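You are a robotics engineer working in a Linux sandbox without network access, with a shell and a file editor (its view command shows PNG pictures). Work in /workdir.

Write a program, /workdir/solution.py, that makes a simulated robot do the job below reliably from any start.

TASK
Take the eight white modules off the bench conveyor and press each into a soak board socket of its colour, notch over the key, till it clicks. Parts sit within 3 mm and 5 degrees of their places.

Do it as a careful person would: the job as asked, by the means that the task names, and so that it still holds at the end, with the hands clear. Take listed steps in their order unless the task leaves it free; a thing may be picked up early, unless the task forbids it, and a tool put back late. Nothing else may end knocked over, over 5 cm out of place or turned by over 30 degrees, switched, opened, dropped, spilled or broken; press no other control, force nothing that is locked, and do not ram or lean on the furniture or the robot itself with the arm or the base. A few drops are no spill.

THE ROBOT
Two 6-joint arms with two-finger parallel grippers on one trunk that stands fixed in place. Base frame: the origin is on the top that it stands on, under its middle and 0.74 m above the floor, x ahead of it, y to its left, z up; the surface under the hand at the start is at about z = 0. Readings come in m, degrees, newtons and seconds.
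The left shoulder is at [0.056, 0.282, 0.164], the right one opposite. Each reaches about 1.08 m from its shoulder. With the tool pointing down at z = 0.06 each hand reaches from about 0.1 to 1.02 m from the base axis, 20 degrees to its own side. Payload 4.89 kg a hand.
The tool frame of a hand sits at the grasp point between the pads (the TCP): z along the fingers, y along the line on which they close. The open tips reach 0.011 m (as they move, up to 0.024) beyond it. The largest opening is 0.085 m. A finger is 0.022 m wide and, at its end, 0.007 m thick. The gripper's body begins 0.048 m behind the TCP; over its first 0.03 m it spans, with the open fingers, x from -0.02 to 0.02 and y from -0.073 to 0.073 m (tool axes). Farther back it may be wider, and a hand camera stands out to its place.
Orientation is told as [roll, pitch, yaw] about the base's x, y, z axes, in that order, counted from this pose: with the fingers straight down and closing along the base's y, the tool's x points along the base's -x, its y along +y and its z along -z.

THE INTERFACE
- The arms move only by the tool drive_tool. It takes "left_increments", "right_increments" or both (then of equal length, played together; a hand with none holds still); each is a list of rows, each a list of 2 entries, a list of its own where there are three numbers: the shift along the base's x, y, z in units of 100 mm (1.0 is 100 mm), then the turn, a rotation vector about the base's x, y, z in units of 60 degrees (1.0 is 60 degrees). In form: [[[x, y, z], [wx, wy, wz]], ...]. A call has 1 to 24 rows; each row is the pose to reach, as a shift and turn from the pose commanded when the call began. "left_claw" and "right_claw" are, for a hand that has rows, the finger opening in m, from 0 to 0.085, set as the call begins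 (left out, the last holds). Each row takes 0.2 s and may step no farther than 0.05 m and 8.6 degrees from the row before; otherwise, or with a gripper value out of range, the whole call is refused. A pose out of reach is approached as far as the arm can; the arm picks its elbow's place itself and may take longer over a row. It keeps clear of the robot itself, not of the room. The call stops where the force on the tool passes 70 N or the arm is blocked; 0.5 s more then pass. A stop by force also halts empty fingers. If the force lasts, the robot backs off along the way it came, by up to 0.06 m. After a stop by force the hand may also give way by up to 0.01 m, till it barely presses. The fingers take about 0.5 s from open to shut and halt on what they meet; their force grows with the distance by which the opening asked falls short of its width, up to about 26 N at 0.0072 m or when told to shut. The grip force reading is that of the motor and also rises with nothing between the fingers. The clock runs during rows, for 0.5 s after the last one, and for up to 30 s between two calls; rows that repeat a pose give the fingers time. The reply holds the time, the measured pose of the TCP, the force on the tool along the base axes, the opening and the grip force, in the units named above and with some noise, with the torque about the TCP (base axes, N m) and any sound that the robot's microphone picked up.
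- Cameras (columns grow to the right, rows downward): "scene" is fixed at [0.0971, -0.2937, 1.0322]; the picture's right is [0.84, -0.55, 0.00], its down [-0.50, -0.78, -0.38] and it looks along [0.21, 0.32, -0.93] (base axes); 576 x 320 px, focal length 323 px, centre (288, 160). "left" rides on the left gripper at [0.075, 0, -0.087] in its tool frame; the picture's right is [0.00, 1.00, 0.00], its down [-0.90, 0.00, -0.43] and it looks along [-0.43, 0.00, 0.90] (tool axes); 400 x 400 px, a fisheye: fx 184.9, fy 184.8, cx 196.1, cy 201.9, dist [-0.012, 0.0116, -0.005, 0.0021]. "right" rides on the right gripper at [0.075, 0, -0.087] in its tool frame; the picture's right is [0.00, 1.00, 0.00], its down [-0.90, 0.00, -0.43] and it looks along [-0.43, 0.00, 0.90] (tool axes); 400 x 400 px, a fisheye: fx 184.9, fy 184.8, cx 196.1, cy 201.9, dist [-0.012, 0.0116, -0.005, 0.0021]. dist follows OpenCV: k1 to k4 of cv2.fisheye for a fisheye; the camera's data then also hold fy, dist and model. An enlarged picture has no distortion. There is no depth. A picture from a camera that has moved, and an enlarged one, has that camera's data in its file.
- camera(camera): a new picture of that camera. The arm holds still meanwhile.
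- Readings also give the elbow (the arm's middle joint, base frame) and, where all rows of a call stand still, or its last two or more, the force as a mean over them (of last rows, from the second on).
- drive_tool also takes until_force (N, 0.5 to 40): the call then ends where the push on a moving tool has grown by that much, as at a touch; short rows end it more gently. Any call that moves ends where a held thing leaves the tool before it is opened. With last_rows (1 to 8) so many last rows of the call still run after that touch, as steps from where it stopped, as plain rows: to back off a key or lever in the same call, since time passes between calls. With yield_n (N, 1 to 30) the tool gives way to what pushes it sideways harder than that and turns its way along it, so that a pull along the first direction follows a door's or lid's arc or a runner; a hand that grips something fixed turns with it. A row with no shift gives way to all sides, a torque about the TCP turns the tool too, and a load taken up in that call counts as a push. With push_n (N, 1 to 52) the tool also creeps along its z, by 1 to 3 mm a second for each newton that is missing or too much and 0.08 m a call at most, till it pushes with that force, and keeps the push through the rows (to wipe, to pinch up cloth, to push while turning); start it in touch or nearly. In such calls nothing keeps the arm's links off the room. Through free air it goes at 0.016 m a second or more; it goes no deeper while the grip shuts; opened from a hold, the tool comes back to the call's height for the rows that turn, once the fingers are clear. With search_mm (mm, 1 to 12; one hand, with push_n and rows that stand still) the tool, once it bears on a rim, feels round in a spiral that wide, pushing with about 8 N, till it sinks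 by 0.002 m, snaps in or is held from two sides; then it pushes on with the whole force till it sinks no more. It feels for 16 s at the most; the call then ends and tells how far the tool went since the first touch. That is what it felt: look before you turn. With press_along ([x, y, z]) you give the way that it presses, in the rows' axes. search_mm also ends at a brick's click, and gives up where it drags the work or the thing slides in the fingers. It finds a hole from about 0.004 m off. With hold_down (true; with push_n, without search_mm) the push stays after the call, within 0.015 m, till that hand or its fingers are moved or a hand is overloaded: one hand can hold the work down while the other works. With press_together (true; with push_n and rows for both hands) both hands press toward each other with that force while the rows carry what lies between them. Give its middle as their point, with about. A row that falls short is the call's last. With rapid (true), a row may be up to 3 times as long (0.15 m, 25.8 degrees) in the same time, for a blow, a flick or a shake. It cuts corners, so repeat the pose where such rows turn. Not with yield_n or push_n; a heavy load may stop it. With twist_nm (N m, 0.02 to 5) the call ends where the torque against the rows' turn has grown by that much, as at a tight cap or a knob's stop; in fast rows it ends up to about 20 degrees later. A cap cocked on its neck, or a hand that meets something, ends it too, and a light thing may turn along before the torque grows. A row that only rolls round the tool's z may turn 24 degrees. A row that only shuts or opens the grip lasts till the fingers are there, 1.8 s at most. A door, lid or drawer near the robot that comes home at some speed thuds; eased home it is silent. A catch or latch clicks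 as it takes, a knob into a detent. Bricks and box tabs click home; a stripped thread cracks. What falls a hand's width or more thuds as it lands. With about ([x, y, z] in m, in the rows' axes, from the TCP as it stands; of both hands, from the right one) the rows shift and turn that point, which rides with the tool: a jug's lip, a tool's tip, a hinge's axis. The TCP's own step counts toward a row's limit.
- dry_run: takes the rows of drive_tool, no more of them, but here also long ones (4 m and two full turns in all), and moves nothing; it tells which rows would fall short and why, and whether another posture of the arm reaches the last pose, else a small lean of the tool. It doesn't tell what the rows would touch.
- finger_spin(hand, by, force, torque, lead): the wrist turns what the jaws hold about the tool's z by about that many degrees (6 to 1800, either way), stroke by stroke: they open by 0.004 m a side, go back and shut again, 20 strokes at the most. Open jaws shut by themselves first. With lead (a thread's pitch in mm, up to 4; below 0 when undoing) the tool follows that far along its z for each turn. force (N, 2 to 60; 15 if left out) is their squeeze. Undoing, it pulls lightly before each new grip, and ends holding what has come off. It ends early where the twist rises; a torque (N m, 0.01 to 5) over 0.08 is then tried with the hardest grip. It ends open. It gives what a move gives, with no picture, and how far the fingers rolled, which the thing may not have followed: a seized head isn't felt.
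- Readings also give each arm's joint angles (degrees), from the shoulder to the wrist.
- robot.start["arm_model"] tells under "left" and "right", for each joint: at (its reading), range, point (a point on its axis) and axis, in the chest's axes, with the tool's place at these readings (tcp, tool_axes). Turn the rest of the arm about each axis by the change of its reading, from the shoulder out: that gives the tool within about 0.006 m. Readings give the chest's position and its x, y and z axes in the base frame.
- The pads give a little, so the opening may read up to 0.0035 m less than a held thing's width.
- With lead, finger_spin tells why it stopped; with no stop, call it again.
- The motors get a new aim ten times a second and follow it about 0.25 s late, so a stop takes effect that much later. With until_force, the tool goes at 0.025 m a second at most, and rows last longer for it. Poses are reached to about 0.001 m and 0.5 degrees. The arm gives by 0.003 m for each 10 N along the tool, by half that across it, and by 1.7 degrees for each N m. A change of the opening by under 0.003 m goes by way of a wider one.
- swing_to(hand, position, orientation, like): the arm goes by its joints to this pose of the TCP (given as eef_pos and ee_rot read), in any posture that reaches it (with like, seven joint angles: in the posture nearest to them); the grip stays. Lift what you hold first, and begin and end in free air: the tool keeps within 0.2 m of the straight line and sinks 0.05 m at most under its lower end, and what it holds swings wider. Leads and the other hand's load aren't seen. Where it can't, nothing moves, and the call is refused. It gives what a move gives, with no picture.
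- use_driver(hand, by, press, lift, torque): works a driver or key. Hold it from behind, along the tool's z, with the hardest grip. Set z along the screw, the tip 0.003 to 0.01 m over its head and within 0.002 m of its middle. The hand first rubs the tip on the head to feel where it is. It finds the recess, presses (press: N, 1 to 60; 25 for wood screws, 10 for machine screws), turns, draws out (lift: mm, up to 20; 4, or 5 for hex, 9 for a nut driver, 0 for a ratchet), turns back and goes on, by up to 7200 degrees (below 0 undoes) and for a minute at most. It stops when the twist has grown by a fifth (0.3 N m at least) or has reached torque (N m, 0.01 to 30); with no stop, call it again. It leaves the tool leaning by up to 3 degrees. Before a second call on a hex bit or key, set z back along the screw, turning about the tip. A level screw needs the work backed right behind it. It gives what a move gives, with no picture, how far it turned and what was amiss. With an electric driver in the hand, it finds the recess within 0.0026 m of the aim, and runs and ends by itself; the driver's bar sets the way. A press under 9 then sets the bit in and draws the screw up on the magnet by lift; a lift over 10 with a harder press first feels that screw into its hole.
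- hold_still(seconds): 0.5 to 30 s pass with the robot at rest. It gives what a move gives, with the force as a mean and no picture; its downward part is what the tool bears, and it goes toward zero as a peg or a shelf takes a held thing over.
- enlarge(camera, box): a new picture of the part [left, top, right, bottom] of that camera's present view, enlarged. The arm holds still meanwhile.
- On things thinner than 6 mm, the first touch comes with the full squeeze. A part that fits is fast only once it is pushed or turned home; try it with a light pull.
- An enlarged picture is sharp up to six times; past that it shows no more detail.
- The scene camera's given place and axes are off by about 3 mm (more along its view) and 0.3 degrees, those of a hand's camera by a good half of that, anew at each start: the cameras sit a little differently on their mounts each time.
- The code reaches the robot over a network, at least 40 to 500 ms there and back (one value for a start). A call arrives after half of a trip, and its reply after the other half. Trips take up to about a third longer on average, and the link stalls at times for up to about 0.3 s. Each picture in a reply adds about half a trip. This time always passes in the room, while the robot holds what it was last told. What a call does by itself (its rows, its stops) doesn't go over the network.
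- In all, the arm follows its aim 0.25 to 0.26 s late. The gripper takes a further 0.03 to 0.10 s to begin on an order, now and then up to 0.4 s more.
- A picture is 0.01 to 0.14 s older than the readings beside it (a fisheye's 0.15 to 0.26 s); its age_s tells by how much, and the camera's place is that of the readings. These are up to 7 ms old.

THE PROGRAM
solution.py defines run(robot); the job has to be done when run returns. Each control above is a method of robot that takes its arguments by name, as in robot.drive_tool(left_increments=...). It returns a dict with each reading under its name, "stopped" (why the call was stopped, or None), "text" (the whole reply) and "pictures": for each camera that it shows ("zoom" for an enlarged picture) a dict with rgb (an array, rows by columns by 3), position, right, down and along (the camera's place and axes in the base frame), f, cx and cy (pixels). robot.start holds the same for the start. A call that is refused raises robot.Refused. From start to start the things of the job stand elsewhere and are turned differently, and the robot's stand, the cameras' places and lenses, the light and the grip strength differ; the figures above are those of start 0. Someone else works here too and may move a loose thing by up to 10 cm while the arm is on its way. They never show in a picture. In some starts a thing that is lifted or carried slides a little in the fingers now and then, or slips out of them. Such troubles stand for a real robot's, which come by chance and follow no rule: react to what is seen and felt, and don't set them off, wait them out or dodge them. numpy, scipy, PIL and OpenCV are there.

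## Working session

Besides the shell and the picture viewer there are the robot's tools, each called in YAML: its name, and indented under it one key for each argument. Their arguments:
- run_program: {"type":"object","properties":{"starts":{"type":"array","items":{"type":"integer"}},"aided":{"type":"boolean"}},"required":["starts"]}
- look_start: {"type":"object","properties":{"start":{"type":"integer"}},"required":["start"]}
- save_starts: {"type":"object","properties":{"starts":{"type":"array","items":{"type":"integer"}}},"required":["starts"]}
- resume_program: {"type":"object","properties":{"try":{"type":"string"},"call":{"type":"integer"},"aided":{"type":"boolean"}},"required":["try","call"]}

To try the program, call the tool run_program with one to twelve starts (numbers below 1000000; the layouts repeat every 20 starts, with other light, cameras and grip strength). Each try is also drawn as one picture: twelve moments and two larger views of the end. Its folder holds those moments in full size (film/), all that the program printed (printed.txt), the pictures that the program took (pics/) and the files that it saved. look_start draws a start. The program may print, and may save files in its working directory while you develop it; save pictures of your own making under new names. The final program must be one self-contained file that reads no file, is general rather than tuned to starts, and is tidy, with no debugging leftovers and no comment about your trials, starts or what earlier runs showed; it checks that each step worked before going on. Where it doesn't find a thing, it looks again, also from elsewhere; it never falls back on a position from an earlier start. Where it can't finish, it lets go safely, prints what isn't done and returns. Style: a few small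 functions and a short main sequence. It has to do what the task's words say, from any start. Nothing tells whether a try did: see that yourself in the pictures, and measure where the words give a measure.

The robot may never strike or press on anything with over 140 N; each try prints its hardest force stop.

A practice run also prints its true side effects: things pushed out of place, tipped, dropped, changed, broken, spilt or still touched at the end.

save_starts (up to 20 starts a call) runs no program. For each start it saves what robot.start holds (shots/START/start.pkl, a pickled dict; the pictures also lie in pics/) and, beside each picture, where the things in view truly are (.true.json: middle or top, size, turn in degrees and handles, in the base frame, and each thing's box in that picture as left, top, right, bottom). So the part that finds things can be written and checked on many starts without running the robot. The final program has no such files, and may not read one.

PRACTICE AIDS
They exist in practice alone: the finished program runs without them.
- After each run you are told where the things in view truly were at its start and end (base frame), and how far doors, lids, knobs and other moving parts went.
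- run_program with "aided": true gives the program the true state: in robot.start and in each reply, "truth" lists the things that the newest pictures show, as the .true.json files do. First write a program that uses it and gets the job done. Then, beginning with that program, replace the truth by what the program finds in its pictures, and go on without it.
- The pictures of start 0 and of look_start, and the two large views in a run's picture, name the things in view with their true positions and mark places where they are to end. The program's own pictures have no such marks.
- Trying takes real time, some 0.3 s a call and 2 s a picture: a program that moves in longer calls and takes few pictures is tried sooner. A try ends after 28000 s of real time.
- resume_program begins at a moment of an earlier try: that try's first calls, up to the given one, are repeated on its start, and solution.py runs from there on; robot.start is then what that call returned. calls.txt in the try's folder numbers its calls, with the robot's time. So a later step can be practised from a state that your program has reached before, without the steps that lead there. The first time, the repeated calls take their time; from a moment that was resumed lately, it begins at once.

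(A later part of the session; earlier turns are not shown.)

```bash
cd /workdir && cat part2.py
```

```text
# ---------------------------------------------------------------- the hands

# A hand's frame sits at the TCP, with z up along the fingers, y along the closing line and the camera toward -x.
CAMERA = np.array([[0, 0.903, 0.430, -0.075], [1, 0, 0, 0], [0, 0.430, -0.903, 0.087], [0, 0, 0, 1]])
TIP_REACH, PLAY, TRAVEL_Z = 0.022, 0.011, 0.122
MIDDLE, HOVER = frame([0.32, 0.0, 0.16]), frame([0, 0, 0.038])
STILL = [[0, 0, 0], [0, 0, 0]]


class Hand:
    def __init__(self, robot, side):
        self.robot, self.side, self.reading = robot, side, robot.start
        self.mount, self.gains = np.zeros(6), white_balance(robot.start["pictures"][side]["rgb"])
        self.parking = frame([0.48, 0.19 if side == "left" else -0.19, 0.56])
        self.site, self.sockets = None, []
        self.height, self.opening, self.grip, self.clicked = TRAVEL_Z, None, None, False

    def read(self, name):
        return np.array(self.reading[f"{self.side}_{name}"])

    @property
    def pose(self):
        pose = frame(self.read("eef_pos"))
        pose[:3, :3] = Rotation.from_euler("xyz", self.read("ee_rot"), degrees=True).as_matrix()
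        return pose

    def holds(self):
        return self.opening == 0 and self.read("gripper_width") > 0.02

    def row(self, position, angles):
        """The row that leads to a pose; the wrist goes round by way of a yaw of zero, never the other way."""
        change = Rotation.from_euler("xyz", angles, degrees=True) * Rotation.from_matrix(self.pose[:3, :3]).inv()
        turn, yaw = change.as_rotvec(degrees=True), angles[2] - yaw_of(self.pose)
        if abs(yaw) > 120 and turn[2] * yaw < 0:
            turn *= 1 - 360 / np.linalg.norm(turn)
        return [((position - self.pose[:3, 3]) * 10).tolist(), (turn / 60).tolist()]

    def drive(self, rows, opening=None, **options):
        if opening is not None:
            self.opening = options[f"{self.side}_claw"] = opening
        try:
            self.reading = self.robot.drive_tool(**{f"{self.side}_increments": rows}, **options)
        except self.robot.Refused:
            return False
        self.clicked |= bool(re.search("heard:.*(snap|click)", self.reading["text"]))
        return not self.reading["stopped"] and "out of reach" not in self.reading["text"]

    def move(self, goal, opening=None, **options):
        """Go in a straight line, starting and ending gently; False if the move was stopped or fell short."""
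        while True:
            position, angles = self.pose[:3, 3], angles_of(self.pose)
            shift, turn = goal[:3, 3] - position, angles_of(goal) - angles
            count = int(max(np.linalg.norm(shift) / 0.028, np.abs(turn).sum() / 5.2)) + 1
            part = min(22 / count, 1)
            shares = part * (1 - np.cos(np.linspace(0, np.pi, min(count, 22) + 1)[1:])) / 2
            done = self.drive([self.row(position + s * shift, angles + s * turn) for s in shares], opening, **options)
            done = done and np.linalg.norm(self.pose[:3, 3] - position - part * shift) < 0.008
            if part == 1 or not done:
                return done

    def settle(self, goal, tolerance):
        """Correct the arm's sideways error, as far as a few small moves can."""
        for _ in range(4):
            error = goal[:3, 3] - self.pose[:3, 3]
            if np.hypot(*error[:2]) < tolerance and abs(error[2]) < 0.002:
                break
            self.drive([[(8 * error).tolist(), [0, 0, 0]]])

    def aloft(self, pose):
        return raised(pose, max(self.height - pose[2, 3], 0))

    def rise(self):
        high = self.pose[2, 3] > self.height - 0.005
        return high or self.move(self.aloft(self.pose)) or self.move(self.aloft(MIDDLE))

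    def travel(self, goal, opening=None):
        """Rise clear of the work and go above a pose, by way of the middle if the straight line is barred."""
        goal = self.aloft(goal)
        return self.rise() and (self.can_pass(goal) or self.move(self.aloft(MIDDLE))) and self.move(goal, opening)

    @contextmanager
    def at_work(self):
        """Come down to the bench, and afterward wait high up, with the shoulder out of the other arm's way."""
        self.move(MIDDLE)
        yield
        self.travel(MIDDLE)
        self.move(self.parking)

    def can_pass(self, *poses):
        rows = [self.row(pose[:3, 3], angles_of(pose)) for pose in poses]
        return "fall short" not in self.robot.dry_run(**{f"{self.side}_increments": rows})["text"]

    def reaches(self, goal):
        """Whether the hand gets to a pose with a few millimetres to spare."""
        around = [frame([x, y, -0.004]) @ goal for x in (-0.005, 0.005) for y in (-0.005, 0.005)]
        return abs(yaw_of(goal)) < 165 and self.can_pass(MIDDLE, self.aloft(goal @ HOVER), *around)

    def look(self):
        return View(self.robot.camera(camera=self.side)["pictures"][self.side], self.mount, self.gains)

    def look_closely(self, points):
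        """An enlarged picture that takes in these points."""
        place_and_axes = dict(zip(("right", "down", "along", "position"), (self.pose @ CAMERA)[:3].T))
        pixels = View({**self.robot.start["pictures"][self.side], **place_and_axes}).pixels(points)
        middle, half = (pixels.min(axis=0) + pixels.max(axis=0)) / 2, max(np.ptp(pixels, axis=0).max() / 2, 35)
        box = np.clip(np.r_[middle - half, middle + half], [0, 0, 40, 40], [360, 360, 400, 400]).round().tolist()
        return View(self.robot.enlarge(camera=self.side, box=box)["pictures"]["zoom"], self.mount, self.gains)


# ---------------------------------------------------------------- looking round

# Places for the hand to look from, about the board's middle: the belt first, then all the rest.
VIEWPOINTS = [(0.055, 0.36), (0.055, 0.6), (0.02, 0.48), (0.02, 0.26), (0.09, 0.18), (0.02, 0.1), (0.09, 0.0),
              (0.02, -0.08), (0.09, -0.16), (0.09, 0.42), (0.09, 0.7)]


def measure_sockets(hand, sockets):
    """See the sockets' contacts from three sides; that gives their exact poses and the camera's true mount."""
    middle = np.mean([socket.pose[:3, 3] for socket in sockets], axis=0)
    sightings, sides = [], np.zeros(len(sockets))
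    for yaw, lean, ahead in ((0, 20, 0.05), (90, 0, 0), (-90, 0, 0)):
        hand.travel(frame(middle + [ahead, 0, 0.12], yaw, lean))
        for group in (range(4), range(4, 8)):
            view = hand.look_closely(np.vstack([place(sockets[i].pose, PINS * [1.9, 0, 1] + [0, y, 0])
                                                for i in group for y in (-0.014, 0.014)]))
            for i in group:
                if pins := find_pins(view, sockets[i].pose):
                    sightings.append((view.picture, i, pins[0]))
                    sides[i] += pins[1][1]
    if np.bincount([i for _, i, _ in sightings], minlength=COUNT).min() < 2:
        return False
    # The contacts lie in the half of a socket away from its key.
    turned = [Part(socket.colour, socket.pose @ frame(yaw=180 * (side < 0))) for socket, side in zip(sockets, sides)]
    hand.mount, poses = fit_board(turned, [(p, i, px[::-1] if sides[i] < 0 else px) for p, i, px in sightings])
    hand.sockets = [Part(socket.colour, pose) for socket, pose in zip(sockets, poses)]
    hand.site = frame(np.mean(poses, axis=0)[:3, 3] * [1, 1, 0], yaw_of(poses[0]) % 180 - 90)
    return True


def find_board(hand):
    """Look along the bench for the board, and measure it. The sockets are numbered row by row, from the right."""
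    for x, y, z in ((0.34, -0.24, 0.2), (0.34, -0.12, 0.2), (0.36, -0.34, 0.2), (0.28, -0.2, 0.26), (0.34, 0.1, 0.26)):
        hand.travel(frame([x, y, z]), 0.085)
        sockets = find_sockets(hand.look(), (x - 0.05, y))
        if sockets and measure_sockets(hand, sorted(sockets, key=lambda s: s.pose[1, 3] + 0.3 * s.pose[0, 3])):
            return True
    return False


def middle_of(pose):
    return place(pose, [0, 0, -HEIGHT / 2])


def seat_of(socket):
    return raised(socket.pose, HEIGHT)


def on_belt(hand, pose):
    x, y, z = place(np.linalg.inv(hand.site), pose[:3, 3])
    return abs(x) < 0.09 and y > 0.23 and abs(z - BELT_Z - HEIGHT) < 0.012


def distinct(sightings, known):
    """One module for each line of sight that doesn't run through a known one; the nearest sightings count."""
    modules = []
    for eye, module in sorted(sightings, key=lambda sighting: distance(sighting[0], sighting[1].pose)):
        sight = (module.pose - eye)[:3, 3] / distance(module.pose, eye)
        others = [other.pose for other in known + modules if other.colour == module.colour]
        if all(np.linalg.norm(np.cross((pose - eye)[:3, 3], sight)) > 0.015 for pose in others):
            modules.append(module)
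    return modules


def inspect(hand, module):
    """The exact pose of an upright module from an enlarged picture, or None if it isn't there."""
    corners = np.vstack([rectangle(HALF + 0.008, 2, z)[0] for z in (0, -HEIGHT)])
    view = hand.look_closely(place(module.pose, corners))
    for found in find_modules(view, module.pose, (0.05, 0.04), 0.0004, 0.3):
        near = distance(found.pose, module.pose) < 0.025 and angle_between(found.pose, module.pose) < 45
        if near and found.colour == module.colour:
            return found
    return None


def look_again(hand, module):
    """A better pose for a module that seems to have left the belt, or None if it isn't there."""
    above = frame(module.pose[:3, 3] + [0.03, 0, 0.07])
    return (hand.reaches(above) and hand.travel(above) and inspect(hand, module)) or examine(hand, middle_of(module.pose))


def examine(hand, middle):
    """The module that lies in any way about this point, seen from three sides; None if there is none."""
    views = []
    for yaw, ahead in ((-90, 0.04), (0, 0), (90, 0.04)):
        goal = frame(middle + [ahead, 0, 0.07], yaw)
        if hand.can_pass(MIDDLE, hand.aloft(goal)) and hand.travel(goal):
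            views.append(hand.look_closely(middle + 0.09 * np.r_[np.eye(3)[:2], -np.eye(3)[:2]]))
    score, box = fit_box(views, middle, 1500) if views else (0, None)
    print('examine', middle * 1000, len(views), score, views and (box[:3, 3] * 1000, angles_of(box)))
    return module_in(box, views) if score > 1.1 else None


def find_tumbled(hand, views, known, wanted):
    """Up to so many further modules, whose tops don't show in the views."""
    middles, modules = [middle_of(module.pose) for module in known], []
    for near in find_boxes(views, middles):
        module = examine(hand, near)
        if module and all(np.linalg.norm(middle_of(module.pose) - middle) > 0.02 for middle in middles):
            middles.append(middle_of(module.pose))
            modules.append(module)
        if len(modules) == wanted:
            break
    return modules


def survey(hand, filled):
    """The modules that are still loose; the looking goes on until each empty socket has one."""
    seated = [Part(hand.sockets[i].colour, seat_of(hand.sockets[i])) for i in filled]
    wanted, views, sightings, modules = COUNT - len(filled), [], [], []
    for x, y in VIEWPOINTS:
        hand.travel(hand.site @ frame([x, y, 0.165]), 0.085)
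        views.append(view := hand.look())
        plane = frame([*view.position[:2] + [0.01, 0], BELT_Z + HEIGHT])
        for module in find_modules(view, plane, (0.18, 0.17), 0.001, 0.08):
            if on_belt(hand, module.pose):
                sightings.append((view.pose, module))
            elif module.pose[2, 3] > 0.01 and distinct([(view.pose, module)], seated + modules):
                if module := look_again(hand, module):
                    sightings.append((raised(module.pose, 0.1), module))
        modules = distinct(sightings, seated)
        if len(modules) >= wanted:
            return modules
    return modules + find_tumbled(hand, views, seated + modules, wanted - len(modules))


# ---------------------------------------------------------------- choosing what to do

# Boxes (middle, half sizes) about the board's middle: bench, board, conveyor, its end stop and its light barrier.
FIXTURES = [([0, 0, -1], [2, 2, 1]), ([0, 0, 0], [0.069, 0.15, BOARD_Z + RIM_HEIGHT]),
            ([0, 0.515, 0], [0.08, 0.3, 0.05]), ([0, 0.22, 0], [0.087, 0.005, 0.06]),
            ([0.077, 0.246, 0], [0.009, 0.011, 0.07]), ([-0.082, 0.248, 0], [0.005, 0.013, 0.07])]
OUTLINE = np.vstack([rectangle(HALF, 5, z)[0] for z in (0, -HEIGHT)])

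# A grip is the hand's pose in the module's frame. A job without a socket lays the module upright on the belt.
Job = namedtuple("Job", "module grip socket")
Progress = namedtuple("Progress", "filled failed_grips laid_down")


def boxes_of(poses):
    return [(pose @ frame([0, 0, -HEIGHT / 2]), BOX) for pose in poses]


def gap(points, boxes):
    return min([(np.abs(place(np.linalg.inv(pose), points)) - half).max(axis=1).min() for pose, half in boxes] + [1])


def opening_for(grip):
    return min(2 * np.abs(grip[:3, 1]) @ BOX + PLAY, 0.085)


def gripper_points(goal, grip):
    """Points on the outside of the open gripper and its camera."""
    levels = ((-TIP_REACH, 0.011, 0.007), (-0.016, 0.011, 0.013), (0.005, 0.014, 0.016), (0.025, 0.02, 0.03))
    fingers = [rectangle([half, opening_for(grip) / 2 + thickness], 5, z)[0] for z, half, thickness in levels]
    return place(goal, np.vstack([*fingers, rectangle([0.02, 0.02], 2, 0.065)[0] + [CAMERA[0, 3], 0, 0]]))


def grips(module):
    """Ways to take a module from above, with the fingertips at its middle."""
    for turn in Rotation.create_group("O").as_rotvec():
        for lean in (0, 15, -15, 30, -30):
            grip = nudge(frame([0, 0, -HEIGHT / 2]), [0, 0, 0, *turn]) @ frame(pitch=lean) @ frame([0, 0, TIP_REACH + 0.001])
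            if tilt_of(module.pose @ grip) < 36:
                yield grip


def fits_socket(grip):
    return abs(grip[1, 1]) > 0.9 and tilt_of(grip) < 20


def righting_lean(grip):
    """The hand's lean that brings a held module nearest to upright, after the tilt that is then left."""
    return min((tilt_of(frame(pitch=lean) @ np.linalg.inv(grip)), lean) for lean in range(-25, 61, 5))


def ranked_grips(hand, modules, progress, margin):
    """(awkwardness, module, grip) for all grips that have so much room and haven't failed, the easiest first."""
    fixed = [(hand.site @ frame(middle), half) for middle, half in FIXTURES]
    fixed += boxes_of(seat_of(hand.sockets[i]) for i in progress.filled)
    options = []
    for module in modules:
        obstacles = fixed + boxes_of(other.pose for other in modules if other is not module)
        for grip in grips(module):
            goal = module.pose @ grip
            room = gap(gripper_points(goal, grip), obstacles)
            cost = tilt_of(grip) if fits_socket(grip) else 100 + righting_lean(grip)[0] + tilt_of(goal) / 2
            cost = round(cost + 10000 * max(0.004 - room, 0))
            failed = any(distance(goal, old) < 0.01 and angle_between(goal, old) < 10 for old in progress.failed_grips)
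            if room > margin and not failed:
                options.append((cost, goal[1, 3] + abs(yaw_of(goal)) / 5000, module, grip))
    return [(cost, module, grip) for cost, _, module, grip in sorted(options, key=lambda option: option[:2])]


def free_sockets(hand, module, modules, filled):
    """The empty sockets of a module's colour with nothing lying near, the nearest to the other arm first."""
    others = boxes_of(other.pose for other in modules if other is not module)
    other_base = frame([0.06, -0.42 if hand.side == "left" else 0.42, 0])
    free = [i for i, socket in enumerate(hand.sockets) if socket.colour == module.colour and i not in filled
            and gap(place(seat_of(socket), np.r_[OUTLINE, OUTLINE * [0.4, 1.7, 0.5]]), others) > 0.003]
    return sorted(free, key=lambda i: distance(hand.sockets[i].pose, other_base))


def choose_job(hand, modules, progress, easy_only):
    """The easiest module that this hand can seat; else one to lay upright where both hands reach it."""
    for margin in (0.001, -0.004):
        options = ranked_grips(hand, modules, progress, margin)
        for cost, module, grip in options:
            if fits_socket(grip) and not (easy_only and cost > 10) and hand.reaches(module.pose @ grip):
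                for i in free_sockets(hand, module, modules, progress.filled):
                    if hand.reaches(seat_of(hand.sockets[i]) @ grip):
                        return Job(module, grip, i)
        if easy_only:
            break
        for _, module, grip in sorted(options, key=lambda option: on_belt(hand, option[1].pose)):
            laid = tilt_of(module.pose) < 10 and any(distance(module.pose, old) < 0.03 for old in progress.laid_down)
            if not laid and hand.reaches(module.pose @ grip):
                return Job(module, grip, None)
    return None


# ---------------------------------------------------------------- picking and pressing

def pick(hand, job):
    """Take the module, after a last look at it; False if it isn't there or can't be taken."""
    module, hand.grip = job.module, job.grip
    hover = module.pose @ job.grip @ HOVER
    if not hand.travel(hover, opening_for(job.grip)):
        return False
    if distance(hand.pose, hover) > 0.008 and not hand.move(hover, until_force=6):
        return False
    if tilt_of(module.pose) < 40:
        module = inspect(hand, module) or (module if job.socket is None else None)
    if module is None:
        return False
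    goal = module.pose @ job.grip
    note('pick', module.pose, goal)
    hand.move(goal @ frame([0, 0, 0.025]), until_force=6)
    hand.settle(goal @ frame([0, 0, 0.025]), 0.0015)
    if hand.move(goal, until_force=6):
        hand.settle(goal, 0.0015)
    elif distance(hand.pose, goal) < 0.003:
        hand.move(hand.pose @ frame([0, 0, 0.002]))
    else:
        return False
    hand.drive([STILL] * 2, 0)
    return hand.holds()


def let_go(hand):
    hand.drive([STILL] * 2, opening_for(hand.grip))
    hand.move(hand.pose @ HOVER)


def press(hand, goal):
    """Set the held module on the rim and push it home; True if it clicked or withstands a light pull."""
    hand.clicked = False
    hand.move(raised(goal, RIM_HEIGHT + 0.003), until_force=8)
    if hand.pose[2, 3] > goal[2, 3] + RIM_HEIGHT + 0.01 or not hand.holds():
        return False
    hand.settle(raised(goal, RIM_HEIGHT + 0.002), 0.0006)
    hand.drive([STILL] * 4, push_n=20, search_mm=3, press_along=[0, 0, -1])
    return hand.clicked or (not hand.move(raised(hand.pose, RIM_HEIGHT), until_force=12) and hand.holds())


def insert(hand, socket):
    """Seat the held module; before each attempt, see how it really lies in the fingers."""
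    seat = seat_of(socket)
    for _ in range(3):
        if not (hand.travel(seat @ hand.grip) and hand.holds()):
            return False
        module = inspect(hand, Part(socket.colour, hand.pose @ np.linalg.inv(hand.grip)))
        if module is None:
            hand.height += 0.02
            continue
        hand.grip = np.linalg.inv(module.pose) @ hand.pose
        goal = seat @ hand.grip
        note('grip', hand.grip, goal)
        if not fits_socket(hand.grip):
            return False
        if (distance(hand.aloft(goal), hand.pose) > 0.006 or angle_between(goal, hand.pose) > 5) and not hand.travel(goal):
            return False
        if press(hand, goal):
            let_go(hand)
            module = inspect(hand, Part(socket.colour, seat))
            note('seated', np.linalg.inv(seat) @ module.pose if module else np.eye(4), None)
            return distance(module.pose, seat) < 0.004 if module else hand.clicked
    return False


def resting_places(hand, others):
    """Hand poses that stand the held module on the belt, the roomiest and most central first."""
    options, lean = [], righting_lean(hand.grip)[1]
    for x, y, yaw in product((0, -0.03, 0.03), np.arange(0.3, 0.72, 0.03), (-90, 90) if lean > 30 else (0, -45, 45, -90, 90)):
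        goal = hand.site @ frame(yaw=yaw, pitch=lean)
        outline = place(goal @ np.linalg.inv(hand.grip), OUTLINE)
        shift = place(hand.site, [x, y, BELT_Z]) - [*outline.mean(axis=0)[:2], outline[:, 2].min()]
        goal = frame(shift) @ goal
        room = min(gap(np.r_[outline + shift, gripper_points(goal, hand.grip)], others), 0.03)
        options.append((np.hypot(3 * x, y - 0.36) - 30 * room, goal))
    return [goal for _, goal in sorted(options, key=lambda option: option[0])]


def set_down(hand, others, progress):
    """Lay the held module on the belt, turned so that it stands upright or tips that way when it is let go."""
    for goal in resting_places(hand, boxes_of(other.pose for other in others)):
        if hand.reaches(goal):
            hand.height += 0.02 * (tilt_of(goal) > 20)
            if hand.travel(goal):
                hand.move(raised(goal, -0.008), until_force=3)
                progress.laid_down.append(goal @ np.linalg.inv(hand.grip))
                return
    hand.move(raised(hand.pose, -hand.pose[2, 3]), until_force=3)


def do_job(hand, job, others, progress):
    """True if the module ended in its socket; in any case the hand ends empty."""
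    tops = [place(module.pose, OUTLINE)[:, 2].max() for module in others]
    hanging = -place(np.linalg.inv(job.grip), OUTLINE)[:, 2].min()
    hand.height = max(tops + [BELT_Z + HEIGHT]) + hanging + 0.012
    if not pick(hand, job):
        progress.failed_grips.append(job.module.pose @ job.grip)
    elif job.socket is not None and insert(hand, hand.sockets[job.socket]):
        progress.filled.add(job.socket)
        return True
    if hand.holds():
        set_down(hand, others, progress)
    let_go(hand)
    hand.height = MIDDLE[2, 3]
    return False


def take_turn(hand, progress, easy_only):
    """Do the jobs that this hand can; after each one that didn't end in a socket, look round afresh."""
    for _ in range(8):
        modules = survey(hand, progress.filled)
        print('survey', [(m.colour, (m.pose[:3, 3] * 1000).round().tolist(), round(yaw_of(m.pose)), round(tilt_of(m.pose))) for m in modules])
        while job := choose_job(hand, modules, progress, easy_only):
            modules = [module for module in modules if module is not job.module]
            print('job', job.module.colour, job.socket, angles_of(job.grip))
            if not do_job(hand, job, modules, progress):
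                print('MISHAP' if job.socket is not None else 'LAID')
                break
        else:
            return


def report(sockets, filled):
    empty = [socket.colour for i, socket in enumerate(sockets) if i not in filled]
    if not sockets:
        print("Not done: the soak board wasn't found, so no module was moved.")
    elif empty:
        print(f"Not done: {len(empty)} of the sockets got no module ({', '.join(empty)}).")
    else:
        print("All eight modules are seated.")


def run(robot):
    right, left = Hand(robot, "right"), Hand(robot, "left")
    progress = Progress(filled=set(), failed_grips=[], laid_down=[])
    for hand in (right, left):
        hand.move(raised(hand.pose, 0.1))
        hand.move(hand.parking)
    for hand in (right, left):
        with hand.at_work():
            find_board(hand)
            print('board', hand.mount * 1000, hand.sockets[0].pose[:3, 3] * 1000, yaw_of(hand.sockets[0].pose))
    for turn, hand in enumerate([left, right] * 3):
        if hand.sockets and len(progress.filled) < COUNT:
            with hand.at_work():
                take_turn(hand, progress, easy_only=turn == 0)
    report(left.sockets or right.sockets, progress.filled)
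```

```bash
cd /workdir && cat dev.py b.sh sm.sh ev.sh lg.sh
```

```text
import pickle
np.set_printoptions(precision=2, suppress=True, linewidth=200)
GOAL = [None]
LOG = []
def print(*a):
    if not LOG: LOG.append(open('log.txt', 'w'))
    LOG[0].write(' '.join(map(str, a)) + '\n'); LOG[0].flush()
def note(name, pose, goal):
    print('  NOTE', name, pose[:3, 3] * 1000, angles_of(pose)); GOAL[0] = goal
class Spy:
    def __init__(s, robot): s.r = robot; s.start = robot.start; s.Refused = robot.Refused; s.n = 0
    def __getattr__(s, name):
        def call(**kw):
            import inspect as I
            try: r = getattr(s.r, name)(**kw); s.n += 1
            except s.Refused as e: print('REFUSED', name, e); raise
            who = '>'.join(f.function for f in I.stack(0)[4:0:-1] if f.function not in ('drive', 'run', 'real_run', '<module>', '<lambda>', '<genexpr>', '<listcomp>'))
            h = 'left' if any('left' in str(k) for k in kw) or kw.get('camera') == 'left' else 'right'
            if name in ('camera', 'enlarge'):
                pickle.dump({k: v for k, v in r.items()}, open(f'{s.n:03d}_{(["x", "x"] + who.split(">"))[-2]}.pkl', 'wb')); print(s.n, name, who)
                for t in r.get('truth', []):
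                    if t['name'].startswith('plug') and t['tilt'] > 8 and t['centre'][2] < .08 and t['centre'] not in s.__dict__.setdefault('seen', []):
                        s.seen.append(t['centre']); print('  TRUTH', t['centre'], 'tilt', t['tilt'], 'turn', t.get('turn'))
            elif name == 'dry_run':
                ('fall' in r['text']) and print(s.n, 'dry', h, r['text'][26:100])
            else:
                p = np.array(r[h + '_eef_pos']); o = {k: v for k, v in kw.items() if 'increments' not in k}
                e = '' if GOAL[0] is None or not re.search('pick|press', who) else f' err={(p - GOAL[0][:3, 3]) * 1000}'
                x = [l for l in r['text'].split('\n') if not l.startswith(('t:', 'left_', 'right_', 'chest', 'head', 'left joints', 'right joints', 'truth'))]
                print(s.n, f"t={r['t']} {h[0]} {who} {o or ''} p={p * 1000}{e} r={r[h + '_ee_rot']} F={r[h + '_force']} w={r[h + '_gripper_width']}", *x)
            return r
        return call
real_run, real_insert = run, insert
def run(robot):
    global insert
    if 'truth' in robot.start:
        rng = np.random.default_rng(int(robot.start['pictures']['left']['rgb'].sum()) % 100000)
        plan, count = set(rng.choice(10, 4, replace=False).tolist()), [0]
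        def insert(hand, socket):
            count[0] += 1
            if count[0] - 1 not in plan: return real_insert(hand, socket)
            hand.rise()
            a, b = hand.pose, hand.aloft(seat_of(socket) @ hand.grip)
            u = rng.uniform(0.05, 1) ** 0.6
            g = frame((1 - u) * a[:3, 3] + u * b[:3, 3], np.clip((1 - u) * yaw_of(a) + u * yaw_of(b), -120, 120))
            if not hand.can_pass(g) or not hand.move(g): return real_insert(hand, socket)
            d = (b - g)[:3, 3]; n = np.linalg.norm(d); d = d / n * min(n, 0.12)
            print('DROP', socket.colour, hand.pose[:3, 3] * 1000, angles_of(hand.pose), round(n * 1000))
            hand.drive([[(d * 10 * k).tolist(), [0, 0, 0]] for k in (0.4, 0.75, 1)], 0.036)
            hand.drive([STILL] * 2, 0)
            if hand.holds(): return real_insert(hand, socket)
            return False
    real_run(Spy(robot))
cd /workdir; cat part1.py part1b.py > vis.py; cat part1.py part1b.py part2.py $1 dev.py > solution.py; python -c "import solution"; date
#!/bin/bash
# sm.sh runprefix : one-line summary for each run
for d in runs/$1*; do
  f=$d/log.txt
  echo "$d snaps=$(grep -c 'heard:.*snap' $f) presses=$(grep -c search_mm $f) drop=$(grep -c ^DROP $f) mishap=$(grep -c ^MISHAP $f) laid=$(grep -c ^LAID $f) lost=$(grep -c 'left the tool' $f) thud=$(grep -c thud $f) examine=$(grep -c ^examine $f) reach=$(grep -c 'out of reach' $f) UF=$(grep -c 'changed by as much' $f) blocked=$(grep -ci 'blocked' $f)"
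done
#!/bin/bash
grep -E "^job|^survey|^MISHAP|^LAID|^DROP|TRUTH|^examine|^filled|^Not|^All|REFUSED|left the tool|thud|pop|as much as|out of reach|blocked" runs/$1/log.txt | sed -e "s/'//g" -e 's/  */ /g; s/\.0\([],]\)/\1/g; s/array//g' -e 's/the force on the tool changed by as much as was asked; the commanded pose now lies on the row.*/UF/' | grep -v "set_down>move {until" | grep -v "survey>travel.*out of reach" | cut -c1-${2:-260}
#!/bin/bash
# lg.sh run [first call] [last call] [width]
awk -v a=${2:-0} -v b=${3:-99999} '{ if ($1 ~ /^[0-9]+$/) n=$1+0; if (n>=a && n<=b) print }' runs/$1/log.txt | sed -e "s/'//g" -e 's/  */ /g' -e 's/travel>//; s/>move//; s/take_turn>//; s/do_job>//; s/np.float64//' -e 's/the force on the tool changed by as much as was asked; the commanded pose now lies on the row.*/UF/' -e 's/; the commanded pose is now the measured one//' -e 's/{push_n: 20, search_mm: 3, press_along: \[0, 0, -1\]}/PRESS/' | cut -c1-${4:-250}
```

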